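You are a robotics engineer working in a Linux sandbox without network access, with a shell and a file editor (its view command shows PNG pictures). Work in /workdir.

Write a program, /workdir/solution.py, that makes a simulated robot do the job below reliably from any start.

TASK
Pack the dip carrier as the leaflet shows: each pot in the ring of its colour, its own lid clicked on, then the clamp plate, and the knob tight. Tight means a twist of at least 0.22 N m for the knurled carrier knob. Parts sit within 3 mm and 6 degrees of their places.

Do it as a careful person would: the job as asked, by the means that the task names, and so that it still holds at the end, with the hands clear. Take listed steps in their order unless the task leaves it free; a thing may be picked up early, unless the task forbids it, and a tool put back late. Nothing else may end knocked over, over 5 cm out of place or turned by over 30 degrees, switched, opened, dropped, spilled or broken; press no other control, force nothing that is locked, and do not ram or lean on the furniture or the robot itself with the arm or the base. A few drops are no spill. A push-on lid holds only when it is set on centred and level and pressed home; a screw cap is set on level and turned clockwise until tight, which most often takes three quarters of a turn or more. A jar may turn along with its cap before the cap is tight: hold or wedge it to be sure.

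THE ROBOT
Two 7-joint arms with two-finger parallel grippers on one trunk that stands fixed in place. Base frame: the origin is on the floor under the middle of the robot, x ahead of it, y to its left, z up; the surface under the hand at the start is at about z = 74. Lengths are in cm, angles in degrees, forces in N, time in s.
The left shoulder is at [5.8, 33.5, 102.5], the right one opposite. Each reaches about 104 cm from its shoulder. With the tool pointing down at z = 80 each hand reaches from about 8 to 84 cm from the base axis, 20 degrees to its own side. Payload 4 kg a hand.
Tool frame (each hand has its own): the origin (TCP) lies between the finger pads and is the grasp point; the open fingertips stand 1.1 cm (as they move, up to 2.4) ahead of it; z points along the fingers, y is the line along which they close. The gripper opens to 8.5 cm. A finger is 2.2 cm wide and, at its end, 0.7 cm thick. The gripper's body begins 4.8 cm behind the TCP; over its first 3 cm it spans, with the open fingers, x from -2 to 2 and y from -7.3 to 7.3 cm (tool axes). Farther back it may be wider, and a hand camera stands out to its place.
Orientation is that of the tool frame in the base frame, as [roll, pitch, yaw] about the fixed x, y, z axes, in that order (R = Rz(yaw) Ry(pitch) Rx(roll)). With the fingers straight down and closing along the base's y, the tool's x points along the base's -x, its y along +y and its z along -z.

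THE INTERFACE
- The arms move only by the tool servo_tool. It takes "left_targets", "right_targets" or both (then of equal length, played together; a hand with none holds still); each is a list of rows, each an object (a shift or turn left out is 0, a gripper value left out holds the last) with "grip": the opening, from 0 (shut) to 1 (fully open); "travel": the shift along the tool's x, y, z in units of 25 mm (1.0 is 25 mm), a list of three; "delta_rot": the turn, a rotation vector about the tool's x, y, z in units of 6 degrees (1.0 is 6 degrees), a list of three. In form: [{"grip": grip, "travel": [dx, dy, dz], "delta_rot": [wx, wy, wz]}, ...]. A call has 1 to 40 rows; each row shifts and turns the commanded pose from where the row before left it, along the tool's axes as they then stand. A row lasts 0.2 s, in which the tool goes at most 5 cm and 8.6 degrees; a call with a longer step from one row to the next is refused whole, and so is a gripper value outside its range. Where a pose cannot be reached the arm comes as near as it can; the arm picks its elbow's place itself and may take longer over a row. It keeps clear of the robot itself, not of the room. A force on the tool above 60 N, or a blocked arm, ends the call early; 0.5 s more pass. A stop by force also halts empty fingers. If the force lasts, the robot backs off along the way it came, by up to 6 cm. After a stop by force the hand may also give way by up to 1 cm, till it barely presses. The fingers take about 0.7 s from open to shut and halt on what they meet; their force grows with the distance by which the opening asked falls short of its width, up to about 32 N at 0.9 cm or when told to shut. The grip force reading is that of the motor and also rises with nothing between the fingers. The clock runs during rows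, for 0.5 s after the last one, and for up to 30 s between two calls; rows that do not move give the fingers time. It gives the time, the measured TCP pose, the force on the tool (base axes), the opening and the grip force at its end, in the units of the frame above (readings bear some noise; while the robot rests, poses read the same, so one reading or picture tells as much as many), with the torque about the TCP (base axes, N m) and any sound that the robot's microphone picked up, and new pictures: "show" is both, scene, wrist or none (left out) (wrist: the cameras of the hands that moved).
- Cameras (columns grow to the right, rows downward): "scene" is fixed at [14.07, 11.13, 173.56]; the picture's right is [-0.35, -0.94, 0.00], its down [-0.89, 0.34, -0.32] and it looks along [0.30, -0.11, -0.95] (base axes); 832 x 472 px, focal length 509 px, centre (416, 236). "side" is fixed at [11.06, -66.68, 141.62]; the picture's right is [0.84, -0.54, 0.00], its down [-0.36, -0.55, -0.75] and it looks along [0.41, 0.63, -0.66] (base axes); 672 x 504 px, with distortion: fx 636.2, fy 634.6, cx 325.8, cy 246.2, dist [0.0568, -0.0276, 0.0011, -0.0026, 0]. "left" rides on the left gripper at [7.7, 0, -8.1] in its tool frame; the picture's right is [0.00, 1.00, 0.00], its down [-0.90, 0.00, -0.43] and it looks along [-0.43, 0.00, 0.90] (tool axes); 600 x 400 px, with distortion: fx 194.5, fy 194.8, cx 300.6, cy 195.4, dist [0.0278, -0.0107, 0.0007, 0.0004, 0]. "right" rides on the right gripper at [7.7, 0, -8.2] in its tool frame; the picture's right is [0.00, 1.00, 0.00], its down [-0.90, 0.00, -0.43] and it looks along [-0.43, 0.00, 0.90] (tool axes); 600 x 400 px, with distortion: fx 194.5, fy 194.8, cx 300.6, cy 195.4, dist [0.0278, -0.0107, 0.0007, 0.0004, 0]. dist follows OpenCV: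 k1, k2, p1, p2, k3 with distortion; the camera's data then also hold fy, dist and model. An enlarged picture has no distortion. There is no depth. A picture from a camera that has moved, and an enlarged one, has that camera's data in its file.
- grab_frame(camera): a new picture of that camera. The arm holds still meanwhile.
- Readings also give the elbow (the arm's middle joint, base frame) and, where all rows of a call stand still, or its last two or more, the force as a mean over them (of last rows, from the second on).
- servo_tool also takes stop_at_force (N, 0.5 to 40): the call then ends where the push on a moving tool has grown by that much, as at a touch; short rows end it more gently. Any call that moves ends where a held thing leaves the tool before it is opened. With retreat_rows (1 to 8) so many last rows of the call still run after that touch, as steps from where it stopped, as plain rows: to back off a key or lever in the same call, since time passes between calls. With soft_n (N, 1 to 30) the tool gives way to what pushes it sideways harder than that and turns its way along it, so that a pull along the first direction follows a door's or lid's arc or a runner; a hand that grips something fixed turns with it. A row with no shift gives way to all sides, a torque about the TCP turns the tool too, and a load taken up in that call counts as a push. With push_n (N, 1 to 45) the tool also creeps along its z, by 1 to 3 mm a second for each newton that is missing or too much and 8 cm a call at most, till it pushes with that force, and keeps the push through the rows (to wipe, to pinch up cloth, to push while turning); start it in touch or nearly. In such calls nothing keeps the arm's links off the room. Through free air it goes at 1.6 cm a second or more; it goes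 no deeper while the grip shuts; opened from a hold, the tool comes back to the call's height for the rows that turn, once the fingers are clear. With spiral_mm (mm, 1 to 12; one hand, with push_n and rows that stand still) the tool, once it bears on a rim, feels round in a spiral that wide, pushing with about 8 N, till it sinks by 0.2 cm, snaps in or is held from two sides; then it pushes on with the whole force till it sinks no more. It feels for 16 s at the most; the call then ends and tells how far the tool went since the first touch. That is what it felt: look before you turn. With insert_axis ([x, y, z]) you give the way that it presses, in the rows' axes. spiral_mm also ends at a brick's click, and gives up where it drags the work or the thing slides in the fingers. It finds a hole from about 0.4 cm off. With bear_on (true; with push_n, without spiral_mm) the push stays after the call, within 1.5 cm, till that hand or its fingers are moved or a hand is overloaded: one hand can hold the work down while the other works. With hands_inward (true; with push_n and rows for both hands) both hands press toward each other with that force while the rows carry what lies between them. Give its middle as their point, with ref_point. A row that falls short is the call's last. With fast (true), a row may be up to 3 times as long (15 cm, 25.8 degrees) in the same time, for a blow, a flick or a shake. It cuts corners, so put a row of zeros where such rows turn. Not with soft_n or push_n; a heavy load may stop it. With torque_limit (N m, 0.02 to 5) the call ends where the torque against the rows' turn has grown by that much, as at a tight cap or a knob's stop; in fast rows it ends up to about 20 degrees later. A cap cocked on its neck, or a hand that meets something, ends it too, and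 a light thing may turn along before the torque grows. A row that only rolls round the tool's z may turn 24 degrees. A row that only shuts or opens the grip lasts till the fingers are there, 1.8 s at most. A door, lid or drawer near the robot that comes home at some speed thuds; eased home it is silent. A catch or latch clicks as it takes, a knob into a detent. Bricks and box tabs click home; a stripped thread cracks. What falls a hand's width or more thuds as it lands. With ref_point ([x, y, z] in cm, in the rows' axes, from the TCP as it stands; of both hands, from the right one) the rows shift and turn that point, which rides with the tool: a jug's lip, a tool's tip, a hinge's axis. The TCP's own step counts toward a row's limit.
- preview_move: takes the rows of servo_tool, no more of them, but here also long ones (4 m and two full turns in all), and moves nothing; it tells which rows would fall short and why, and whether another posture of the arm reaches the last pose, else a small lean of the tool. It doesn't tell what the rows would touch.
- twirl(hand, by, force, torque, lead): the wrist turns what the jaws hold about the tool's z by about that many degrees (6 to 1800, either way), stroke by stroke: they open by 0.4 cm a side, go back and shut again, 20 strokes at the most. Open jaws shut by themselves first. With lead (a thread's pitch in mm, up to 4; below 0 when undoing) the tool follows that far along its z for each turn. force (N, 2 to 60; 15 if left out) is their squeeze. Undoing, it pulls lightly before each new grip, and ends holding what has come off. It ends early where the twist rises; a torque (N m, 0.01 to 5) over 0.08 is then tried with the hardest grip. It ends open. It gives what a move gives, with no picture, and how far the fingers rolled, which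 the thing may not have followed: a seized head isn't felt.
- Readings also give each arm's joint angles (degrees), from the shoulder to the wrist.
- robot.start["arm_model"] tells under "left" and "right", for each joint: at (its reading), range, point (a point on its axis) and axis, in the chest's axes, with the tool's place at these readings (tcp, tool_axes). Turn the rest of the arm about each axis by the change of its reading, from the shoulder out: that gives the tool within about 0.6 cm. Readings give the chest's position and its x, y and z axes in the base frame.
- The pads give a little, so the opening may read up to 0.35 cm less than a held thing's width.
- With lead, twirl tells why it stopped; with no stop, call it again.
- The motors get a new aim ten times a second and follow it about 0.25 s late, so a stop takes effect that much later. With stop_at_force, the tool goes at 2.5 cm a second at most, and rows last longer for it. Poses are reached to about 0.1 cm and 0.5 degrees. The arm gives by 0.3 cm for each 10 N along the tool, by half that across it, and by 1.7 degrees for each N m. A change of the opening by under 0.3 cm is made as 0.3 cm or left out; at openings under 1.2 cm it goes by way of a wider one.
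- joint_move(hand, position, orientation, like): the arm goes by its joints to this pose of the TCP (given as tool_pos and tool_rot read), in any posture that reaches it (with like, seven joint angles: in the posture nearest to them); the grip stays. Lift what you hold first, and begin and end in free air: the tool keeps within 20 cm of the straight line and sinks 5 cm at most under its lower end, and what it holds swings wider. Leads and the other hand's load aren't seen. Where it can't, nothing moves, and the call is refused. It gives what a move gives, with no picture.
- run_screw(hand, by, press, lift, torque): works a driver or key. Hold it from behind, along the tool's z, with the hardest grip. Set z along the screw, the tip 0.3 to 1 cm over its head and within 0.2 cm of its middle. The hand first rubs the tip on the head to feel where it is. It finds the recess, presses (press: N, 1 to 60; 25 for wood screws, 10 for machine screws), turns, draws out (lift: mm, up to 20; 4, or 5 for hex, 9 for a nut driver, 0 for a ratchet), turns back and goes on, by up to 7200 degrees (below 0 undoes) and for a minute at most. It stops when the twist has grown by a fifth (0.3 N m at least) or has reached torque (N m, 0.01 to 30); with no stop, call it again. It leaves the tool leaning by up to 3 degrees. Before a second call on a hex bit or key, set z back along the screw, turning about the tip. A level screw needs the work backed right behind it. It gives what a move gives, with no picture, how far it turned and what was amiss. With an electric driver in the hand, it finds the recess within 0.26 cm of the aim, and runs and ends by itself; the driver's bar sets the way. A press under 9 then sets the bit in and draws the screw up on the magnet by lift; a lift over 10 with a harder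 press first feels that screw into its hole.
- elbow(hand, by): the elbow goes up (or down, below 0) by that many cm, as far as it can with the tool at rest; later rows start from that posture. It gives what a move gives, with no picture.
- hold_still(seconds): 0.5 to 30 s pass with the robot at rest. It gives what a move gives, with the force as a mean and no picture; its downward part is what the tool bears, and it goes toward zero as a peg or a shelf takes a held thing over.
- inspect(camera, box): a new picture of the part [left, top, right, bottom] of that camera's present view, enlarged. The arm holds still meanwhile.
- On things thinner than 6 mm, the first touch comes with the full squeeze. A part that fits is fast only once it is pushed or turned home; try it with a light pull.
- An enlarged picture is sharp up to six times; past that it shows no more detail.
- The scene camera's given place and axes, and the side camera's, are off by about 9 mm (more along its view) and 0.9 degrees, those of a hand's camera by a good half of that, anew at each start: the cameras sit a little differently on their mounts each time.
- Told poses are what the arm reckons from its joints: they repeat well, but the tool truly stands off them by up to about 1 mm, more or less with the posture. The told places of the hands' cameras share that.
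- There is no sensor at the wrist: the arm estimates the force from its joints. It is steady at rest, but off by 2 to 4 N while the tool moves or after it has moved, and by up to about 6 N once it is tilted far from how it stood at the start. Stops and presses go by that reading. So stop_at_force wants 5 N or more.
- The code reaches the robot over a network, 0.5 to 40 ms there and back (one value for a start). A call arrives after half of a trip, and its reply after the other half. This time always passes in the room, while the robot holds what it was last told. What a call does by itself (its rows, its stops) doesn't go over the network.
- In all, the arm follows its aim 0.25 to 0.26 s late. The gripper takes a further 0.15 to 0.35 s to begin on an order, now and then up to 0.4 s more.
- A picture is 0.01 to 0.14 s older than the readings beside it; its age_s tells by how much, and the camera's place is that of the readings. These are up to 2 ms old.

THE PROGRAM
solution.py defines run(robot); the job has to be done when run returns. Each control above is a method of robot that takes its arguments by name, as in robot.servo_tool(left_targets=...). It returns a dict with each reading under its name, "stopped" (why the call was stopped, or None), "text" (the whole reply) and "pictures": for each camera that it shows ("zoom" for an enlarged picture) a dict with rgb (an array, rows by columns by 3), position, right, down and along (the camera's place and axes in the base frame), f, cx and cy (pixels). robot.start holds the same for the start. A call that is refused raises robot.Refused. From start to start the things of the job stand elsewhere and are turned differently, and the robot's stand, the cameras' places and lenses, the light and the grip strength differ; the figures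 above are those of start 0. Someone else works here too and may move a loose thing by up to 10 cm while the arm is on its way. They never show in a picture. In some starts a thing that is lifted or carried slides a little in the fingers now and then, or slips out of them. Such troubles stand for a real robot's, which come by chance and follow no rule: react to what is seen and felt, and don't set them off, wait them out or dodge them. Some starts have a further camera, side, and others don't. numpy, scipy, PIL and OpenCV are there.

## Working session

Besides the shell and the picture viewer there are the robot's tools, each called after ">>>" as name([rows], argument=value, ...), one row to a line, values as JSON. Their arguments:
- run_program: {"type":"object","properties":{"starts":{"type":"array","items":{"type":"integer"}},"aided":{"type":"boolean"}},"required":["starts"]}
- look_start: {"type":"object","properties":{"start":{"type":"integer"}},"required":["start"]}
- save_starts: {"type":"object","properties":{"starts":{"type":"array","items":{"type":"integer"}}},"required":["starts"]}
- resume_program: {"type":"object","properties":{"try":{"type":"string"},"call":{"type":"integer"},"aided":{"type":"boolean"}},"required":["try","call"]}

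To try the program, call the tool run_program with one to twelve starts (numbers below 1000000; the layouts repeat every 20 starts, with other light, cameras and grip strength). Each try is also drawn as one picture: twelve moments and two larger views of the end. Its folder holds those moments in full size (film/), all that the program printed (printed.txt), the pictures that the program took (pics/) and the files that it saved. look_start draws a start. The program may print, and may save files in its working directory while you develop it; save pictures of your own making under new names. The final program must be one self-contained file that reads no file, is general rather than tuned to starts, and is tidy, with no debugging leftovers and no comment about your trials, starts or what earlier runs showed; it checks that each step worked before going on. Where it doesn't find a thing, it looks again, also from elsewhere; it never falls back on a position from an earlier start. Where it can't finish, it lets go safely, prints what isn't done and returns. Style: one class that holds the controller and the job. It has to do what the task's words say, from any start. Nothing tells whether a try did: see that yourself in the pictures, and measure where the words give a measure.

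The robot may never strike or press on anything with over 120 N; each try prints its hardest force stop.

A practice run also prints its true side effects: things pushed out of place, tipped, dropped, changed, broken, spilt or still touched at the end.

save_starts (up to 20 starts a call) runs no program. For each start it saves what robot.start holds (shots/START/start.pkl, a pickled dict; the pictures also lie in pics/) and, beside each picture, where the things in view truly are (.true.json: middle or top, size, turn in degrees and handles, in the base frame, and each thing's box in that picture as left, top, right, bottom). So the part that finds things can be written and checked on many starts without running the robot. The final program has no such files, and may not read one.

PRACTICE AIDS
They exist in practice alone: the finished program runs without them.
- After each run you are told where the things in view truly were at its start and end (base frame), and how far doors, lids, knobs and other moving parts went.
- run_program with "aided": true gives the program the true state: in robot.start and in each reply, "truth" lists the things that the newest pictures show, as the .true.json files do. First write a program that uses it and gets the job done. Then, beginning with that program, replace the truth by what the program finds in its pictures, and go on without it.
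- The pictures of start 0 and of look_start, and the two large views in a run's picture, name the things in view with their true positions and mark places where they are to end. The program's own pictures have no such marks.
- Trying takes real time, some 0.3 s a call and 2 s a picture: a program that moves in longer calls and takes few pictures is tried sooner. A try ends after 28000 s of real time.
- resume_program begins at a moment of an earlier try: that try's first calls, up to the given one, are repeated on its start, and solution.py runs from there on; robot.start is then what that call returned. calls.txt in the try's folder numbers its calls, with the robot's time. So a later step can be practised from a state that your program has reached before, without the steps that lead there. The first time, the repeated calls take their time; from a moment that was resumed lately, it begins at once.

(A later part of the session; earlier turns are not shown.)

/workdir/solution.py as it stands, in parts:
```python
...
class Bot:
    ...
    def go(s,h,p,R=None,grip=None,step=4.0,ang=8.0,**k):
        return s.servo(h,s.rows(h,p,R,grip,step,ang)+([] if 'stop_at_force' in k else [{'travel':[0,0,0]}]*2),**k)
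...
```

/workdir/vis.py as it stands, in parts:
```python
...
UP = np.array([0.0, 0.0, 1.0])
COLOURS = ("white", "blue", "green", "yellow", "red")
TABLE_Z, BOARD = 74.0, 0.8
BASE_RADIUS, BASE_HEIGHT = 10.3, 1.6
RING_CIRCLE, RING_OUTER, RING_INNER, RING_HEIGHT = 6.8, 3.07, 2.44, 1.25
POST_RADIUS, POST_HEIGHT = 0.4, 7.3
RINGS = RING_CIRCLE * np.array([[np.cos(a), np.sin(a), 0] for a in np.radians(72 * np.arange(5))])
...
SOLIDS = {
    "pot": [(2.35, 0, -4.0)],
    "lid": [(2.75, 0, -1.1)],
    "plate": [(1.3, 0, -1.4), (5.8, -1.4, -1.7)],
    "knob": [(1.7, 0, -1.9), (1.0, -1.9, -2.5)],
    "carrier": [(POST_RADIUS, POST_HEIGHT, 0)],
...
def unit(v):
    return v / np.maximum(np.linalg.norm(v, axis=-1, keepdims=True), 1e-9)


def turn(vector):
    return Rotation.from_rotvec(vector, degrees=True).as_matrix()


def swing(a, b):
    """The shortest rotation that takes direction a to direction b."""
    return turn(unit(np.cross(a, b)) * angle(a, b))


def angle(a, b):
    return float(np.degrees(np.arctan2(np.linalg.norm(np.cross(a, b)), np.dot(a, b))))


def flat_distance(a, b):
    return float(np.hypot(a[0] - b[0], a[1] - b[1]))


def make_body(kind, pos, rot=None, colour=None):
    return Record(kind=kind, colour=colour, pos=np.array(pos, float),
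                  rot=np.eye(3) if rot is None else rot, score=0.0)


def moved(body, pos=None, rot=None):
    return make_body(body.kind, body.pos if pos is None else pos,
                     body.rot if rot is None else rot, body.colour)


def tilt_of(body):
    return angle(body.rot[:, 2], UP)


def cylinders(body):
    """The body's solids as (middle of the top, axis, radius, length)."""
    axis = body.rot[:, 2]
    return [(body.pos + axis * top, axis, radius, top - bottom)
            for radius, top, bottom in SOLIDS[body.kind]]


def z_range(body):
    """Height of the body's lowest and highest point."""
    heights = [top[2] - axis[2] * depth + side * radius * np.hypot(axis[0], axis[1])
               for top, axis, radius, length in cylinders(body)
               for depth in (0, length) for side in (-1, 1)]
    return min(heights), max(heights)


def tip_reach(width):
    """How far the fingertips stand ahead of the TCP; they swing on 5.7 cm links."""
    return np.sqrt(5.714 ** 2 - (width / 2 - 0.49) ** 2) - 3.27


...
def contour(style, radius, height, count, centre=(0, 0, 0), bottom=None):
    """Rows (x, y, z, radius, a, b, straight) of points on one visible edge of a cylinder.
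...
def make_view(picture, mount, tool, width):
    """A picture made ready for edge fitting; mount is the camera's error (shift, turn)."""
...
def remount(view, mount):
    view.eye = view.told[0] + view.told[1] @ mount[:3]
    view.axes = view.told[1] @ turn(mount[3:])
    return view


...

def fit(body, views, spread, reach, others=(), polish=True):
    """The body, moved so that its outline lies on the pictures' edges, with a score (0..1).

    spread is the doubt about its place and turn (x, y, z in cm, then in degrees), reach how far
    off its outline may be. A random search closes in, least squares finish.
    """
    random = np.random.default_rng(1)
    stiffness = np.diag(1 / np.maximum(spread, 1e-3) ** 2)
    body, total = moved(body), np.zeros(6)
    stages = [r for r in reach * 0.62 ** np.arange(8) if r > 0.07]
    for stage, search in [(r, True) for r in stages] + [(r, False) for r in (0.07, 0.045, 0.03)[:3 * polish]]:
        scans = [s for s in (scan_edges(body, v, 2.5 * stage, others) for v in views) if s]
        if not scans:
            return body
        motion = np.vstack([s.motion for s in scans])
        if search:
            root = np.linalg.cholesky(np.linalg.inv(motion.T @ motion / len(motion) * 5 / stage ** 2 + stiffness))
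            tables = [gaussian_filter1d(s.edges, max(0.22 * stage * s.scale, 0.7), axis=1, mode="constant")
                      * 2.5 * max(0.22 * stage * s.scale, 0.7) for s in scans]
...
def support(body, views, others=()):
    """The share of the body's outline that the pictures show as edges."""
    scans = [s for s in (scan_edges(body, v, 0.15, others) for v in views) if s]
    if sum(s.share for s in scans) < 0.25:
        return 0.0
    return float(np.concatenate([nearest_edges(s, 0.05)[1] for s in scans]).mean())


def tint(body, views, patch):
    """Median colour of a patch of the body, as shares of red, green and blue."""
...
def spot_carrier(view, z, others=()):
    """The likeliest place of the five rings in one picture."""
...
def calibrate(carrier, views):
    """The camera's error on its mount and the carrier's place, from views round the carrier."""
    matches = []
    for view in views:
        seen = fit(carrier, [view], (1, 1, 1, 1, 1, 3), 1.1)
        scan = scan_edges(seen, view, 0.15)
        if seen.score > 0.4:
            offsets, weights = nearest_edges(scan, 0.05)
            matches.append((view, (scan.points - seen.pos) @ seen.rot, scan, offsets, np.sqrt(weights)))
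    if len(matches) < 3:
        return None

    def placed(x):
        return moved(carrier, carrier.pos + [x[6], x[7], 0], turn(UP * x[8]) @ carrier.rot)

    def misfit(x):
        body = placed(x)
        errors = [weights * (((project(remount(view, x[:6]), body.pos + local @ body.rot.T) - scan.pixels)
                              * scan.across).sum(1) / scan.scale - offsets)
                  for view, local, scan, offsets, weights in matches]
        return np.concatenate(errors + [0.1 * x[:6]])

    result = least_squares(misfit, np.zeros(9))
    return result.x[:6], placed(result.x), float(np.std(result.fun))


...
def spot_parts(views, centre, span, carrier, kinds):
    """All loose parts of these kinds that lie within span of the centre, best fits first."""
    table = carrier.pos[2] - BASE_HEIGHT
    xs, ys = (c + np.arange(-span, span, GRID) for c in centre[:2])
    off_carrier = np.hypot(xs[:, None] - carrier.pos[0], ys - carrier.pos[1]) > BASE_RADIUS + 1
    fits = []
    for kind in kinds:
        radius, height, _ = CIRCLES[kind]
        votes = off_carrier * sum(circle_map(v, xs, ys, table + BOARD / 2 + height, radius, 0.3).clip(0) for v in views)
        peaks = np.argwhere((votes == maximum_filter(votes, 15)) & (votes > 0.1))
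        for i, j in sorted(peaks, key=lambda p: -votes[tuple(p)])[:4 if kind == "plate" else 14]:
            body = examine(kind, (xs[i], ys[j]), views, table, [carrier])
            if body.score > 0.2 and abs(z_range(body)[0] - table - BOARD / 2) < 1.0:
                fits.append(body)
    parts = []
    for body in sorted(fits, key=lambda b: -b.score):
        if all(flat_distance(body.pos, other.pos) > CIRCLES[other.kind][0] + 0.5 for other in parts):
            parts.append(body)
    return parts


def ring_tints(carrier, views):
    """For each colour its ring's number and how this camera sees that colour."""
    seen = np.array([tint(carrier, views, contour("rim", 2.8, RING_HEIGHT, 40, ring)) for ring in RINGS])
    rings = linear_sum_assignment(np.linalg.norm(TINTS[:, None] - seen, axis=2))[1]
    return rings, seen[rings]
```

```bash
cd /workdir && python3 - <<'E'
s=open('vis.py').read()
s=s.replace('''def fit(body, views, spread, reach, others=(), polish=True):
    """The body, moved so that its outline lies on the pictures' edges, with a score (0..1).

    spread is the doubt about its place and turn (x, y, z in cm, then in degrees), reach how far
    off its outline may be. A random search closes in, least squares finish.
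    """
    random = np.random.default_rng(1)
    stiffness = np.diag(1 / np.maximum(spread, 1e-3) ** 2)
''','''def fit(body, views, spread, reach, others=(), frame=np.eye(3)):
    """The body, moved so that its outline lies on the pictures' edges, with a score (0..1).

    spread is the doubt about its place and turn (along, then about the frame's axes), reach how
    far off its outline may be. A random search closes in, least squares finish.
    """
    random = np.random.default_rng(1)
    axes = np.kron(np.eye(2), frame)
    stiffness = axes @ np.diag(1 / np.maximum(spread, 1e-3) ** 2) @ axes.T
''').replace("(0.07, 0.045, 0.03)[:3 * polish]","(0.07, 0.045, 0.03)")
s+='''

PATCHES = {
    "pot": [contour("rim", 2.2, 0, 24), contour("well", 2.05, -0.35, 20),
            np.vstack([contour("foot", 2.35, z, 12) for z in (-0.8, -1.6, -2.4)])],
    "lid": [np.vstack([contour("rim", r, 0, 24) for r in (1.2, 2.2)])],
}


def colour_of(body, views, tints):
    """The ring colour that a pot or lid has; glare pales a colour, but keeps its hue."""
    def hue(shares):
        balanced = shares / tints[0]
        return balanced @ np.exp(2j * np.pi * np.arange(3) / 3) / balanced.sum()

    shares = [s for s in (tint(body, views, p) for p in PATCHES.get(body.kind, ())) if s.any()]
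    if not shares:
        return None
    seen = np.mean([hue(s) for s in shares])
    misses = [np.abs(seen - hue(t) * np.linspace(0.45, 1.8, 12)).min() for t in tints]
    return COLOURS[int(np.argmin(misses))]
'''
open('vis.py','w').write(s)
E
cat > ctl.py <<'E'


# ---------------------------------------------------------------- the gripper

SIDES = {"right": -1, "left": 1}
FULL_OPENING = 8.53
CAMERA = np.array([7.7, 0, -8.15])
CAMERA_AXES = np.array([[0, 1, 0], [-0.9, 0, -0.43], [-0.43, 0, 0.9]]).T
STILL = {"travel": [0, 0, 0]}
SPARE = 1.4
# For each kind: its width in the jaws, how far under its top the fingertips take it, and the
# height of its top over the carrier's base once it is packed.
GRIPS = {"pot": (4.7, 2.3, 4.0), "lid": (5.5, 0.9, 4.3), "plate": (2.6, 1.2, 6.0), "knob": (3.4, 1.7, 8.5)}
KNOB_PITCH, KNOB_TRAVEL, KNOB_TORQUE = 1.25, 0.75, 0.32


def attitude(yaw, axis=UP):
    """The tool's axes when it points down along axis; at yaw 0 its camera is toward the robot."""
    return swing(UP, axis) @ turn(UP * yaw) @ np.diag([-1.0, 1.0, -1.0])


def bearing(hand, pos):
    """Direction from the shoulder to a place. The wrist can turn from 20 to 340 degrees less."""
    return np.degrees(np.arctan2(pos[1] - 33.5 * SIDES[hand], pos[0] - 5.8))


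def clearance(pos, rot, width, bodies):
    """The least gap between the gripper and the bodies."""
    tip = tip_reach(width)
    sections = [(0, tip), (0.7, tip), (1.6, tip - 1), (1.9, tip - 2.5), (3.0, tip - 4.2), (3.3, -4.8), (0, -4.8)]
    points = [[x, side * (width / 2 + out), z] for out, z in sections for side in (-1, 1) for x in (-1.2, 0, 1.2)]
    points = pos + np.array(points + [CAMERA + [x, y, 2.5] for x in (-2.5, 2.5) for y in (-3, 3)]) @ rot.T
    gaps = [9.0]
    for top, axis, radius, length in (c for body in bodies for c in cylinders(body)):
        height = (points - top) @ axis
        out = np.linalg.norm(points - top - np.outer(height, axis), axis=1) - radius
        over = np.maximum(height, -length - height)
        gaps.append((np.hypot(out.clip(0), over.clip(0)) + np.maximum(out, over).clip(None, 0)).min())
    return min(gaps)


def label(name):
    return " ".join(word for word in name[::-1] if word)


class Packer:
    """Both arms' controller and the job. A step that goes wrong raises RuntimeError."""

    def __init__(self, robot):
        self.robot = robot
        self.state = dict(robot.start)
        self.sounds = ""
        self.hand = "right"
        self.mounts, self.tints = {}, {}
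        self.carrier, self.rings = None, None
        self.loose, self.packed = {}, {}
        self.held = None
        self.bad_yaws = []

    # ------------------------------------------------------------ moving

    def call(self, control, **arguments):
        reply = getattr(self.robot, control)(**arguments)
        self.state.update(reply)
        self.sounds += str(reply.get("heard") or "")
        return reply.get("stopped")

    def play(self, rows, **options):
        """Run the rows; gives why they were stopped, if they were."""
        for first in range(0, len(rows), 40):
            stopped = self.call("servo_tool", **{self.hand + "_targets": rows[first:first + 40]}, **options)
            if stopped:
                if self.held and "left the tool" in stopped:
                    raise RuntimeError("it slipped out of the fingers")
                return stopped
        return None

    def pose(self):
        rot = Rotation.from_euler("xyz", self.state[self.hand + "_tool_rot"], degrees=True).as_matrix()
        return np.array(self.state[self.hand + "_tool_pos"], float), rot

    def width(self):
        return self.state[self.hand + "_gripper_width"]

    def yaw(self):
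        pos, rot = self.pose()
        x = swing(-rot[:, 2], UP) @ rot[:, 0]
        most = bearing(self.hand, pos) + 30
        return most - (most - np.degrees(np.arctan2(-x[1], -x[0]))) % 360

    def rows_to(self, places, yaw=None, axis=None, pace=4.0):
        """Rows that lead through the places, while the tool turns evenly to yaw and axis."""
        pos, rot = self.pose()
        yaws = (self.yaw(), self.yaw() if yaw is None else yaw)
        axes = (-rot[:, 2], -rot[:, 2] if axis is None else axis)
        places = np.vstack([pos, places])
        way = np.cumsum(np.r_[0, np.linalg.norm(np.diff(places, axis=0), axis=1) + 1e-6])
        count = int(max(way[-1] / pace, (abs(yaws[1] - yaws[0]) + angle(*axes)) / 7.5)) + 1
        rows = []
        for s in np.arange(1, count + 1) / count:
            to_pos = np.array([np.interp(s * way[-1], way, column) for column in places.T])
            to_rot = attitude((1 - s) * yaws[0] + s * yaws[1], unit((1 - s) * axes[0] + s * axes[1]))
            rows.append({"travel": (rot.T @ (to_pos - pos) / 2.5).tolist(),
                         "delta_rot": (Rotation.from_matrix(rot.T @ to_rot).as_rotvec(degrees=True) / 6).tolist()})
            pos, rot = to_pos, to_rot
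        return rows

    def move(self, pos, yaw=None, axis=None, via=(), pace=4.0, within=0.6):
        """Go to a pose through free air, correcting until the tool is within that distance."""
        yaw = self.yaw() if yaw is None else yaw
        axis = -self.pose()[1][:, 2] if axis is None else axis
        for places in ([*via, pos], [pos], [pos], [pos]):
            stopped = self.play(self.rows_to(places, yaw, axis, pace) + [STILL] * 2)
            if stopped:
                raise RuntimeError(stopped)
            reached, rot = self.pose()
            miss = np.linalg.norm(reached - pos) + np.radians(angle(-rot[:, 2], axis)) * 3
            if miss < within:
                return
        if miss > 0.8:
            raise RuntimeError("the arm can't reach its place")

    def feel(self, pos, force=8, pace=0.3):
        """Go to a place until something is touched; gives the way that is left."""
        self.play(self.rows_to([pos], pace=pace), stop_at_force=force)
        reached, rot = self.pose()
        return float((pos - reached) @ rot[:, 2])

    def push(self, force, seconds=1.0, **options):
        self.play([STILL] * int(seconds * 5), push_n=force, **options)

    def grip(self, width):
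        self.play([{"grip": float(np.clip(width / FULL_OPENING, 0, 1))}])

    def rise(self, z):
        """Draw the tool back along itself, up to that height."""
        pos, rot = self.pose()
        if pos[2] < z - 0.6:
            back = min((z - pos[2]) / -rot[2, 2], 6)
            clear = pos - rot[:, 2] * back
            self.move(np.r_[clear[:2], z], via=[clear], pace=2.0)

    def travel(self, pos, yaw):
        """Take the empty hand to a place, over all that stands on the table."""
        cruise = self.table() + 15
        self.rise(cruise)
        self.move(pos, yaw, UP, via=[np.r_[pos[:2], cruise]] if pos[2] < cruise else ())

    def park(self):
        place = np.array([38, 42 * SIDES[self.hand], self.table() + 26])
        if np.linalg.norm(self.pose()[0] - place) > 2:
            self.travel(place, bearing(self.hand, place) - 60)

    def use(self, hand):
        """Make this the working hand, with the other out of its way."""
        self.hand = "left" if hand == "right" else "right"
        self.park()
        self.hand = hand

    def table(self):
        return self.carrier.pos[2] - BASE_HEIGHT if self.carrier else TABLE_Z

    # ------------------------------------------------------------ looking

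    def look(self, target, radius):
        """An enlarged picture of a ball about the target."""
        pos, rot = self.pose()
        local = (target - pos - rot @ CAMERA) @ rot @ CAMERA_AXES
        middle = np.array([300, 195]) + 194.5 * local[:2] / local[2]
        half = min(194.5 * radius * np.linalg.norm(local) / local[2] ** 2, 199) * np.array([1.5, 1])
        corner = np.clip(middle - half, 0, [600, 400] - 2 * half)
        reply = self.robot.inspect(camera=self.hand, box=[int(v) for v in np.r_[corner, corner + 2 * half]])
        self.sounds += str(reply.get("heard") or "")
        return make_view(reply["pictures"]["zoom"], self.mounts.get(self.hand, np.zeros(6)), (pos, rot), self.width())

    def look_down(self, target, height, radius, twist=-40, back=2.5):
        """Look at the target from that height, the wrist twisted from its bearing."""
        yaw = bearing(self.hand, target) + twist
        self.travel(target + UP * height - attitude(yaw)[:, 0] * back, yaw)
        return self.look(target, radius)

    def find_carrier(self):
        """Find the carrier anew, and from views round it this hand's camera error and colours."""
        z = self.table() + BASE_HEIGHT
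        others = list(self.packed.values())
        self.grip(FULL_OPENING)
        for x, y, twist in [(47, 0, -40), (42, 8, -80), (52, -8, -120), (56, 10, -40), (38, -10, -80)]:
            seen = spot_carrier(self.look_down(np.array([x, y, z]), 24, 24, twist), z)
            if seen.score < 0.4:
                continue
            seen = make_body("carrier", np.r_[seen.pos[:2], z], swing(seen.rot[:, 2], UP) @ seen.rot)
            views = [self.look_down(seen.pos, height, 11.5, twist, back)
                     for twist, height, back in [(-25, 13, 1.5), (-70, 20, -3), (-115, 13.5, 2), (-190, 13, 1.5)]]
            result = calibrate(seen, views)
            if result:
                result = calibrate(moved(result[1], self.touch_post(result[1]) - UP * POST_HEIGHT), views)
            if result:
                self.mounts[self.hand], self.carrier = result
                self.rings, self.tints[self.hand] = ring_tints(self.carrier, [remount(v, result[0]) for v in views])
                return
        raise RuntimeError("the carrier wasn't found")

    def touch_post(self, carrier):
        """The top of the post, its height felt with the fingertips."""
        top = carrier.pos + UP * POST_HEIGHT
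        self.grip(0)
        self.move(top + UP * (tip_reach(0) + 2), bearing(self.hand, top) - 115, UP, within=0.2)
        if self.feel(top + UP * (tip_reach(0) - 2), force=6, pace=0.2) < 0.2:
            raise RuntimeError("the carrier's post wasn't felt")
        self.push(6)
        top[2] = self.pose()[0][2] - tip_reach(0)
        self.rise(top[2] + 6)
        self.grip(FULL_OPENING)
        return top

    def survey(self, hand, spots):
        """Look at these spots of the table, and note the parts that weren't known."""
        self.use(hand)
        self.grip(FULL_OPENING)
        spots = [np.r_[spot[:2], self.table() + 2] for spot in spots]
        views = [self.look_down(spot, 21, 21, twist) for spot, twist in zip(spots, (-30, -45, -30, -45))]
        kinds = {name[0] for name in STEPS if name not in self.packed}
        known = dict(self.loose)
        for body in spot_parts(views, np.mean(spots, axis=0), 27, self.carrier, kinds):
            body.colour = colour_of(body, views, self.tints[hand])
            name = (body.kind, body.colour)
            if name in STEPS and name not in self.packed and all(
                    flat_distance(body.pos, other.pos) > 3 for other in known.values()):
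                if name not in self.loose or body.score > self.loose[name].score:
                    self.loose[name] = body

    def survey_side(self, hand, ahead=-2.0, aside=27.0):
        centre = self.carrier.pos + [ahead, aside * SIDES[hand], 0]
        self.survey(hand, [centre + [x, y * SIDES[hand], 0] for x, y in [(7, -7), (-7, -7), (-7, 7), (7, 7)]])

    def hand_for(self, pos):
        return "left" if pos[1] > self.carrier.pos[1] else "right"

    def search(self, name, last=None):
        """Look for a part: round where it was last seen, then over ever more of the table."""
        self.loose.pop(name, None)
        if last is not None:
            self.survey(self.hand_for(last), [last + [x, y, 0] for x, y in [(5, 0), (-4, 5), (-4, -5)]])
        for ahead, aside in [(-2, 27), (-14, 12), (-12, 40), (8, 40)]:
            for hand in sorted(SIDES, key=lambda h: h != self.hand):
                if name not in self.loose:
                    self.survey_side(hand, ahead, aside)
        if name not in self.loose:
            raise RuntimeError("it wasn't found")

    def around(self, name=None):
        """All that stands on the table, but for that part."""
        return [self.carrier] + [b for n, b in {**self.loose, **self.packed}.items() if n != name]

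    def refit(self, name, views, reach):
        """A loose part as these views show it; None if the last of them doesn't."""
        part, others = self.loose[name], self.around(name)
        seen = fit(part, views, (1, 1, 0.4, 5, 5, 0), reach, others)
        if support(seen, views[-1:], others) < 0.5 or colour_of(seen, views, self.tints[self.hand]) != part.colour:
            return None
        if tilt_of(seen) < 3.5:
            seen = fit(moved(seen, rot=np.eye(3)), views, (1, 1, 0.4, 0, 0, 0), 0.15, others)
        self.loose[name] = seen
        return seen

    # ------------------------------------------------------------ picking up

    def best_yaw(self, kind, pos, axis, bodies):
        """The yaw that leaves the open gripper most room round a part whose top is at pos."""
        width, depth, _ = GRIPS[kind]
        tcp = pos + axis * (tip_reach(width) - depth)

        def cost(twist):
            yaw = bearing(self.hand, pos) + twist
            rot = attitude(yaw, axis)
            camera = tcp + rot @ CAMERA
            return (-8 * min(clearance(tcp, rot, width + SPARE, bodies), 1.3) + abs(twist + 80) / 100
                    + 8 * abs(rot[2, 1]) + max(tcp[2] + 6 - camera[2], 0)
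                    + 0.5 * max(24 - camera[0], camera[0] - self.carrier.pos[0] - 17, 0)
                    + sum(3 for bad in self.bad_yaws if abs(bad - yaw) < 25))

        return bearing(self.hand, pos) + min(range(-30, -301, -5), key=cost)

    def approach(self, name):
        """Bring the open fingers just over a part, along its axis; gives it as seen from there."""
        for _ in range(4):
            if name not in self.loose:
                self.search(name)
            part = self.loose[name]
            self.use(self.hand_for(part.pos))
            yaw = self.best_yaw(part.kind, part.pos, part.rot[:, 2], self.around(name))
            self.travel(np.r_[part.pos[:2], self.table() + 15] - attitude(yaw)[:, 0], yaw)
            self.grip(GRIPS[part.kind][0] + SPARE)
            views = [self.look(part.pos, 10)]
            seen = self.refit(name, views, 0.9)
            if seen:
                axis = seen.rot[:, 2]
                self.move(seen.pos + axis * 7, yaw, axis)
                if self.feel(seen.pos + axis * (tip_reach(self.width()) + 1.3), force=10, pace=0.5) < 0.8:
                    self.play([STILL])
                    views.append(self.look(seen.pos - axis, 7 if part.kind == "plate" else 4.5))
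                    seen = self.refit(name, views, 0.4)
                    if seen:
                        return seen
            self.search(name, part.pos)
        raise RuntimeError("it wasn't seen well enough to take it")

    def pick(self, name):
        part = self.approach(name)
        width, depth, _ = GRIPS[part.kind]
        axis = part.rot[:, 2]
        self.move(part.pos + axis * (tip_reach(self.width()) + 0.6), axis=axis, pace=1.0, within=0.12)
        self.bad_yaws.append(self.yaw())
        if self.feel(part.pos + axis * (tip_reach(width) - depth), force=10) > 0.4:
            raise RuntimeError("the fingers met something on their way down")
        self.grip(0)
        if abs(self.width() - width) > 0.4:
            self.grip(width + SPARE)
            raise RuntimeError("the fingers didn't get hold of it")
        self.bad_yaws.pop()
        self.hold(part)

    def hold(self, part):
        """Note where the part is in the tool's frame."""
        pos, rot = self.pose()
        self.held = moved(part, rot.T @ (part.pos - pos), rot.T @ part.rot)

    def in_hand(self):
        pos, rot = self.pose()
        return moved(self.held, pos + rot @ self.held.pos, rot @ self.held.rot)

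    # ------------------------------------------------------------ setting down

    def seat(self, name):
        """A part as it is to sit on the carrier."""
        kind, colour = name
        ring = RINGS[self.rings[COLOURS.index(colour)]] if colour else np.zeros(3)
        return make_body(kind, self.carrier.pos + self.carrier.rot @ ring + UP * GRIPS[kind][2], colour=colour)

    def carry(self, name, goal, yaw):
        """Carry the held part to over the goal: low, but clear of all else, and round the post."""
        part, centre = self.in_hand(), self.carrier.pos
        ends = [complex(*(p - centre)[:2]) for p in (part.pos, goal)]
        s = np.linspace(0, 1, 25)
        way = ends[0] + s * (ends[1] - ends[0])
        others = self.around(name)
        if part.colour and min(map(abs, ends)) > RING_CIRCLE - 1:
            others = others[1:]
            if np.abs(way).min() < RING_CIRCLE - 0.5:
                phase = np.angle(ends[0]) + s * np.angle(ends[1] / ends[0])
                way = np.maximum(abs(ends[0]) + (abs(ends[1]) - abs(ends[0])) * np.minimum(2 * s, 1), RING_CIRCLE) * np.exp(1j * phase)
        way = centre + np.column_stack([way.real, way.imag, 0 * s])
        room = 7.5 if part.kind == "plate" else 5.5
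        tops = [z_range(b)[1] for b in others
                if min(flat_distance(p, b.pos) for p in way) < room + max(r for r, _, _ in SOLIDS[b.kind])]
        floor = max(tops + [centre[2] + RING_HEIGHT + 0.5]) + 1.3
        way[:, 2] = floor - SOLIDS[part.kind][-1][2] + self.held.pos[2]
        pos = self.pose()[0]
        self.move(np.r_[pos[:2], max(way[0, 2], pos[2])], pace=1.0)
        self.move(way[-1], yaw, UP, via=way[1:-1], pace=2.0)

    def sight(self, name):
        """Measure the held part and the carrier in one picture."""
        part, target = self.in_hand(), self.seat(name)
        view = self.look((part.pos + self.carrier.pos + UP * 2) / 2, 11)
        seen = fit(part, [view], (0.4, 0.06, 0.5, 1.5, 8, 0), 0.8, frame=self.pose()[1])
        if seen.score < 0.45:
            raise RuntimeError("it wasn't seen in the fingers")
        self.hold(seen)
        others = [seen] + list(self.packed.values())
        carrier = fit(self.carrier, [view], (0.5, 0.5, 0, 0, 0, 2), 0.5, others)
        if carrier.score < 0.4:
            raise RuntimeError("the carrier isn't where it was")
        self.carrier = carrier

    def tool_for(self, top):
        """The TCP's place and the tool's axis that put the held part upright, its top there."""
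        rot = self.pose()[1]
        part_axis = rot @ self.held.rot[:, 2]
        if angle(part_axis, -rot[:, 2]) < 1.5:
            part_axis = -rot[:, 2]
        rot = swing(part_axis, UP) @ rot
        return top - rot @ self.held.pos, -rot[:, 2]

    def set_on(self, name):
        """Carry the held part to its seat, lower it into place and let go."""
        kind = name[0]
        entry = {"pot": RING_HEIGHT, "lid": 0.8, "plate": 3.0, "knob": KNOB_TRAVEL + 0.55}[kind]
        rest = {"pot": 0, "lid": 0.1, "plate": 0, "knob": KNOB_TRAVEL}[kind]
        seat = self.seat(name).pos
        yaw = self.best_yaw(kind, seat, UP, self.around(name))
        self.carry(name, seat - attitude(yaw)[:, 0] * (6.0 if kind == "plate" else 0), yaw)
        self.sight(name)
        seat = self.seat(name).pos
        over, axis = self.tool_for(seat + UP * (entry + 0.5))
        self.move(over, axis=axis, via=[np.r_[over[:2], self.pose()[0][2]]], pace=1.0, within=0.07)
        down = over - UP * (entry + 0.5 - rest)
        short = self.feel(down - UP * 0.25, force=7, pace=0.15) - 0.25
        if short > 0.25:
            self.push(9, spiral_mm=3)
            short = self.pose()[0][2] - down[2]
        self.loose[name] = self.in_hand()
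        if short > 0.5 and not (kind == "plate" and short < entry - 1):
            raise RuntimeError("it didn't go into its place")

    def let_go(self):
        width = GRIPS[self.held.kind][0] if self.held else self.width()
        self.held = None
        self.grip(width + SPARE)

    def click(self, name):
        """Press a lid home with the shut fingertips, until it is heard to snap."""
        top = self.seat(name).pos + UP * tip_reach(0)
        self.move(top + UP * 1.5, axis=UP, via=[self.pose()[0] + UP * 2], pace=1.5)
        self.grip(0)
        self.sounds = ""
        self.feel(top - UP * 0.3, force=6, pace=0.2)
        for force in (30, 42):
            if "snap" not in self.sounds:
                self.push(force, 2.0)
        high = self.pose()[0][2] - top[2]
        self.rise(top[2] + 4)
        self.grip(FULL_OPENING)
        if "snap" not in self.sounds or high > 0.35:
            raise RuntimeError("it didn't click on")

    def tighten(self):
        """Screw the knob down until it takes the torque."""
        centre = self.carrier.pos
        for _ in range(9):
            self.call("twirl", hand=self.hand, by=360, force=25, torque=KNOB_TORQUE, lead=KNOB_PITCH)
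            print(self.state["text"][-600:])
            if self.state["stopped"]:
                break
        self.let_go()

    def check(self, name):
        """Look whether a part sits in its place, and note it as packed if it does."""
        seat = self.seat(name)
        self.rise(seat.pos[2] + 8)
        view = self.look(seat.pos - UP, 7 if seat.kind == "plate" else 5.5)
        seen = fit(seat, [view], (0.5, 0.5, 0.5, 5, 5, 0), 0.6, [b for b in self.around(name) if b.pos[2] > seat.pos[2] - 0.2])
        self.loose[name] = seen
        if seen.score < 0.45 or np.linalg.norm(seen.pos - seat.pos) > 0.35 or tilt_of(seen) > 4:
            raise RuntimeError("it doesn't sit in its place")
        self.packed[name] = self.loose.pop(name)

    # ------------------------------------------------------------ the job

    def pack(self, name):
        self.pick(name)
        self.set_on(name)
        if name[0] == "knob":
            self.tighten()
        else:
            self.let_go()
        if name[0] == "lid":
            self.click(name)
        self.check(name)

    def recover(self, name):
        """After a mishap: set down what is still held, and get the hand clear."""
        if self.held and abs(self.width() - GRIPS[self.held.kind][0]) < 0.5:
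            self.feel(self.pose()[0] - UP * (z_range(self.in_hand())[0] - self.table() + 0.3), force=6)
            self.loose[name] = self.in_hand()
        self.let_go()
        self.rise(self.table() + 15)

    def run(self):
        try:
            for hand in SIDES:
                self.use(hand)
                self.find_carrier()
                self.survey_side(hand)
            for name in STEPS:
                self.bad_yaws = []
                for attempt in range(4):
                    try:
                        self.pack(name)
                        break
                    except RuntimeError as trouble:
                        print(f"{label(name)}: {trouble}")
                        self.recover(name)
                else:
                    break
        except (RuntimeError, self.robot.Refused) as trouble:
            print(f"stopped: {trouble}")
        for self.hand in (self.hand, *SIDES):
            self.park()
        left = [label(name) for name in STEPS if name not in self.packed]
        print("not done: " + ", ".join(left) if left else "the carrier is packed")


def run(robot):
    Packer(robot).run()
E
python3 - <<'E'
s=open('/workdir/vis.py').read()
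s=s.replace('''TABLE_Z, BOARD = 74.0, 0.8
''','''STEPS = [(kind, colour) for kind in ("pot", "lid") for colour in COLOURS] + [("plate", None), ("knob", None)]
TABLE_Z, BOARD = 74.0, 0.8
''')
s=s.replace("return result.x[:6], placed(result.x), float(np.std(result.fun))","return result.x[:6], placed(result.x)")
s=s.replace("if body.score > 0.2 and abs(z_range(body)[0] - table - BOARD / 2) < 1.0:","if body.score > 0.38 and abs(z_range(body)[0] - table - BOARD / 2) < 0.9 and tilt_of(body) < 48:")
open('/workdir/vis.py','w').write(s)
E
cat > dbg.py <<'E'


# ================================================================ practice wrapper
import pickle, time, traceback
np.set_printoptions(precision=2, suppress=True, linewidth=200)
LOG = open('log.txt', 'w', buffering=1)
def log(*a): print(*a, file=LOG)
def show(b): return 'None' if b is None else f'{b.colour or ""} {b.kind} {b.pos} t{tilt_of(b):.1f} s{b.score:.2f}'
DBG = Record(n=0, calls=0, depth=0, quiet=0)
_fit = fit
def fit(body, views, *a, **k):
    r = _fit(body, views, *a, **k)
    if not DBG.quiet: log('      fit', show(r), 'd', r.pos - body.pos, 'pics', [v.n for v in views])
    return r
def _quiet(f):
    def g(*a, **k):
        DBG.quiet += 1
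        try: r = f(*a, **k)
        finally: DBG.quiet -= 1
        if f.__name__ == 'spot_parts':
            for b in r: log('      spot', show(b))
        if f.__name__ == 'calibrate' and r: log('      cal', r[0], r[1].pos)
        return r
    return g
spot_parts = _quiet(spot_parts); calibrate = _quiet(calibrate)
class Spy:
    def __init__(s, robot): s.r = robot; s.start = robot.start; s.Refused = robot.Refused; s.p = None
    def __getattr__(s, name):
        def f(**k):
            r = getattr(s.r, name)(**k); DBG.calls += 1
            if name == 'inspect': s.pic = r['pictures']['zoom']; return r
            h = s.p.hand; rows = k.get(h + '_targets', [])
            log(f'    #{DBG.calls} {name[:5]} {h[0]} n{len(rows)}', {a: b for a, b in k.items() if 'targets' not in a and a != 'hand'} or '', 'g%.2f' % rows[0]['grip'] if rows and 'grip' in rows[0] else '',
                't', r.get('time_s'), r.get(h + '_tool_pos'), r.get(h + '_tool_rot'), 'F', r.get(h + '_force'), 'Mz', r.get(h + '_moment', [0] * 3)[2], 'w', r.get(h + '_gripper_width'), 'j7', r.get(h + '_joint angles', [0] * 7)[6], 'ez', r.get(h + '_elbow', [0] * 3)[2],
                (r.get('stopped') or '')[:90], {a: b for a, b in r.items() if not a.startswith(('left', 'right', 'chest')) and a not in ('text', 'pictures', 'time_s', 'stopped', 'truth')} or '')
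            return r
        return f
def _trace(name):
    f = getattr(Packer, name)
    def g(self, *a, **k):
        log(f'> {name}', *[x for x in a if isinstance(x, (str, tuple))], f'(after call {DBG.calls})')
        if name == 'pack': pickle.dump({k: v for k, v in self.__dict__.items() if k not in ('robot', 'state')}, open(f'state{DBG.calls}.pkl', 'wb'))
        try: return f(self, *a, **k)
        except RuntimeError as e:
            log(f'!! {name}: {e}'); raise
    setattr(Packer, name, g)
for _n in 'find_carrier survey search pack carry sight click tighten check recover'.split():
    if hasattr(Packer, _n): _trace(_n)
_look = Packer.look
def look(self, target, radius):
    v = _look(self, target, radius); DBG.n += 1; v.n = DBG.n
    p = dict(self.robot.pic); p['rgb'] = cv2.imencode('.png', p['rgb'])[1]
    p.update(tool=self.pose(), hand=self.hand, width=self.width(), mount=self.mounts.get(self.hand, np.zeros(6)))
    pickle.dump(p, open(f'v{DBG.n:03d}.pkl', 'wb')); log(f'    look {DBG.n}', v.rgb.shape, 'grain %.3f' % v.grain)
    return v
Packer.look = look
def run(robot):
    spy = Spy(robot); p = Packer(spy); spy.p = p; t = time.time()
    try: MAIN(p)
    except Exception: traceback.print_exc(file=LOG); print(traceback.format_exc()[-600:])
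    print('calls', DBG.calls, 'pics', DBG.n, 'sim', p.state['time_s'], 'real %.0f' % (time.time() - t))
def MAIN(p): p.run()
E
cat > mk.sh <<'E'
#!/bin/sh
cat vis.py ctl.py > sol.py
if [ "$1" = final ]; then cp sol.py solution.py; else cat sol.py dbg.py $1 > solution.py; fi
python3 -m py_compile solution.py
E
chmod +x mk.sh; ./mk.sh
```

```text
(no output)
```

>>> run_program(starts=[0])

```text
start 0: the program ran to its end; ended at 77 s after 38 calls; force stops 0; side effects: none; picture: runs/008_start0/film.png
truly, at the start (base frame, cm): slate dip carrier middle [43.4, 0.9, 78.5], turned 1.0 degrees; red dip pot middle [33.2, -17.3, 76.8], turned 67.0 degrees; yellow dip pot middle [45.4, 21.1, 76.8], turned 92.0 degrees; green dip pot middle [38.3, 18.6, 76.8], turned 64.0 degrees; blue dip pot middle [44.6, -33.4, 76.8], turned -136.0 degrees; white dip pot middle [36.1, 29.8, 76.8], turned 92.0 degrees; clamp plate middle [56.6, -18.5, 75.6], turned 90.0 degrees; red dip lid middle [54.4, 21.5, 75.3], turned 92.0 degrees; yellow dip lid middle [42.5, -18.6, 75.3], turned -17.0 degrees; green dip lid middle [54.1, 30.5, 75.3], turned 92.0 degrees; blue dip lid middle [45.1, 30.1, 75.3], turned 92.0 degrees; white dip lid middle [54.0, -33.8, 75.3], turned 31.0 degrees; knurled carrier knob middle [33.6, -31.5, 76.0], turned 54.0 degrees; dip pot board middle [47.2, 28.2, 74.4], turned -88.0 degrees; dip lid board middle [47.8, -24.0, 74.4], turned -90.0 degrees; dip carrier leaflet middle [77.8, -6.9, 87.3], turned -85.0 degrees
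truly, at the end (base frame, cm): slate dip carrier middle [43.4, 0.9, 78.5], turned 1.0 degrees; red dip pot middle [33.2, -17.3, 76.8], turned 67.0 degrees; yellow dip pot middle [45.4, 21.1, 76.8], turned 92.0 degrees; green dip pot middle [38.3, 18.6, 76.8], turned 64.0 degrees; blue dip pot middle [44.6, -33.4, 76.8], turned -136.0 degrees; white dip pot middle [36.1, 29.8, 76.8], turned 92.0 degrees; clamp plate middle [56.6, -18.5, 75.6], turned 90.0 degrees; red dip lid middle [54.4, 21.5, 75.3], turned 92.0 degrees; yellow dip lid middle [42.5, -18.6, 75.3], turned -17.0 degrees; green dip lid middle [54.1, 30.5, 75.3], turned 92.0 degrees; blue dip lid middle [45.1, 30.1, 75.3], turned 92.0 degrees; white dip lid middle [54.0, -33.8, 75.3], turned 31.0 degrees; knurled carrier knob middle [33.6, -31.5, 76.0], turned 54.0 degrees; dip pot board middle [47.2, 28.2, 74.4], turned -88.0 degrees; dip lid board middle [47.8, -24.0, 74.4], turned -90.0 degrees
stopped: the arm can't reach its place
not done: white pot, blue pot, green pot, yellow pot, red pot, white lid, blue lid, green lid, yellow lid, red lid, plate, knob
calls 38 pics 11 sim 76.6 real 129
```

```bash
cd /workdir && cat runs/008_start0/log.txt | cut -c1-260
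```

```text
    #1 servo l n9   t 2.5 [38.02, 42.02, 99.98] [179.9, 0.1, 135.0] F [1.2, -3.1, -0.6] Mz -0.06 w 8.53 j7 175.3 ez 125.61  
> find_carrier (after call 1)
    #2 servo r n1  g1.00 t 3.3 [42.88, -16.55, 106.75] [180.0, 0.0, 180.0] F [0.1, -0.1, 0.3] Mz 0.08 w 8.53 j7 142.6 ez 142.51  
    #3 servo r n7   t 5.2 [49.53, -0.04, 99.59] [179.9, 0.0, 179.0] F [0.1, -1.4, 0.2] Mz 0.17 w 8.53 j7 124.7 ez 134.9  
    look 1 (396, 600, 3) grain 0.019
      fit  carrier [43.38  0.89 76.18] t0.5 s0.85 d [ 0.05 -0.03  0.58] pics [1]
    #5 servo r n6   t 7.2 [44.72, 1.28, 88.62] [-179.8, -0.1, -162.4] F [-1.1, -1.4, -0.1] Mz 0.06 w 8.53 j7 131.3 ez 133.01  
    look 2 (396, 600, 3) grain 0.023
    #7 servo r n9   t 9.7 [40.74, 2.31, 95.6] [179.8, 0.2, 152.6] F [1.2, -0.9, -0.8] Mz 0.04 w 8.53 j7 90.7 ez 137.69  
    look 3 (396, 600, 3) grain 0.022
    #9 servo r n9   t 12.1 [43.95, -1.08, 89.1] [-179.6, -0.2, 107.6] F [-0.3, -0.6, 0.9] Mz 0.08 w 8.53 j7 55.7 ez 136.58  
    look 4 (396, 600, 3) grain 0.022
    #11 servo r n13   t 15.3 [42.13, 0.16, 88.59] [179.8, -0.1, 32.1] F [0.0, -1.0, 0.1] Mz 0.02 w 8.53 j7 -11.7 ez 137.49  
    look 5 (396, 600, 3) grain 0.021
      cal [-0.15 -0.03  0.6   0.33  0.21  0.35] [43.43  0.9  75.6 ]
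    #13 servo r n1  g0.00 t 18.0 [42.13, 0.16, 88.58] [179.8, -0.1, 32.2] F [-0.1, -1.0, 0.1] Mz 0.02 w 0.0 j7 -11.7 ez 137.49  
    #14 servo r n13   t 21.1 [43.45, 0.91, 87.4] [-179.8, -0.2, 107.3] F [-0.3, -2.0, 0.8] Mz 0.07 w 0.0 j7 52.2 ez 135.59  
    #15 servo r n21 {'stop_at_force': 6}  t 24.5 [43.43, 0.89, 85.28] [-179.8, -0.2, 107.3] F [1.0, -1.9, 1.4] Mz -0.08 w 0.0 j7 51.5 ez 134.78 stopped in row 14 (right hand): the force on the tool changed by as much as was asked; the {'stopped in row 14 (righ
    #16 servo r n5 {'push_n': 6}  t 26.1 [43.43, 0.89, 85.28] [-179.9, -0.2, 107.3] F [0.0, -2.9, 6.4] Mz -0.08 w 0.0 j7 51.5 ez 134.78  
    #17 servo r n4   t 27.4 [43.4, 0.86, 88.6] [-179.8, -0.2, 107.3] F [0.2, -0.8, 0.1] Mz -0.09 w 0.0 j7 52.5 ez 136.0  
    #18 servo r n1  g1.00 t 29.1 [43.39, 0.86, 88.61] [-179.8, -0.2, 107.3] F [0.1, -0.8, 0.2] Mz -0.09 w 8.47 j7 52.5 ez 136.0  
      cal [-0.15 -0.05  0.64  0.33  0.21  0.36] [43.43  0.9  75.56]
> survey right (after call 18)
    #19 servo r n1  g1.00 t 30.2 [43.39, 0.86, 88.6] [-179.8, -0.2, 107.3] F [0.1, -0.8, 0.2] Mz -0.09 w 8.47 j7 52.5 ez 136.0  
    #20 servo r n11   t 33.0 [50.93, -19.55, 97.07] [-180.0, 0.3, 168.9] F [0.5, -1.2, 0.7] Mz -0.03 w 8.47 j7 133.3 ez 138.7  
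    look 6 (396, 600, 3) grain 0.018
    #22 servo r n6   t 34.8 [36.81, -19.87, 96.92] [-179.9, -0.2, 161.8] F [0.5, -0.9, -1.0] Mz 0.03 w 8.47 j7 126.3 ez 143.41  
    look 7 (396, 600, 3) grain 0.018
    #24 servo r n6   t 36.6 [36.52, -34.27, 96.98] [-179.9, 0.0, 150.6] F [-0.5, -0.5, -0.1] Mz -0.11 w 8.47 j7 146.9 ez 144.19  
    look 8 (396, 600, 3) grain 0.014
    #26 servo r n6   t 38.4 [50.17, -34.85, 96.99] [180.0, 0.2, 135.6] F [-0.8, 0.2, 0.6] Mz -0.01 w 8.47 j7 124.7 ez 140.59  
    look 9 (396, 600, 3) grain 0.013
      spot  lid [ 42.53 -18.55  75.87] t1.9 s0.88
      spot  lid [ 54.03 -33.78  75.82] t0.5 s0.80
      spot  plate [ 56.7  -18.44  76.4 ] t0.4 s0.72
      spot  knob [ 33.62 -31.46  77.3 ] t1.5 s0.70
      spot  pot [ 33.23 -17.26  78.84] t0.1 s0.63
      spot  pot [ 44.64 -33.33  78.73] t0.3 s0.60
    #28 servo r n7   t 63.3 [38.0, -42.03, 99.93] [179.9, -0.3, 105.4] F [0.7, -2.2, -0.6] Mz 0.0 w 8.47 j7 117.6 ez 144.21  
> find_carrier (after call 28)
    #29 servo l n1  g1.00 t 64.0 [38.02, 42.01, 99.98] [179.9, 0.1, 135.0] F [-0.7, -2.1, -0.9] Mz 0.1 w 8.53 j7 175.2 ez 125.6  
    #30 servo l n14   t 67.5 [47.5, -2.5, 99.46] [-179.8, -0.1, 101.0] F [0.4, -1.1, -0.8] Mz 0.1 w 8.53 j7 175.3 ez 117.9  
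    look 10 (396, 600, 3) grain 0.014
      fit  carrier [43.94  1.01 76.55] t0.4 s0.83 d [0.17 0.11 1.  ] pics [10]
    #32 servo l n5   t 69.3 [44.61, -0.33, 88.53] [179.8, 0.2, 114.4] F [1.0, -1.3, -0.3] Mz -0.02 w 8.53 j7 153.4 ez 115.71  
    look 11 (396, 600, 3) grain 0.012
    #34 servo l n9   t 71.2 [44.75, 2.0, 92.51] [-180.0, -0.1, 89.3] F [1.9, -0.5, -1.4] Mz 0.08 w 8.53 j7 175.1 ez 108.49  
    #35 servo l n5   t 72.0 [44.67, 2.05, 92.63] [179.9, -0.1, 88.8] F [2.0, 0.0, -1.9] Mz -0.02 w 8.53 j7 175.4 ez 108.59  
    #36 servo l n5   t 72.7 [44.56, 2.1, 92.59] [179.6, 0.0, 88.3] F [2.0, -0.4, -1.7] Mz -0.05 w 8.53 j7 175.4 ez 108.59  
    #37 servo l n5   t 73.4 [44.48, 2.2, 92.71] [179.6, 0.0, 88.4] F [1.7, -0.6, -2.1] Mz -0.06 w 8.53 j7 175.3 ez 108.7  
!! find_carrier: the arm can't reach its place
    #38 servo l n13   t 76.6 [38.02, 41.98, 99.81] [-179.9, 0.2, 134.7] F [1.3, -2.3, -0.5] Mz -0.07 w 8.53 j7 166.7 ez 119.8  
```

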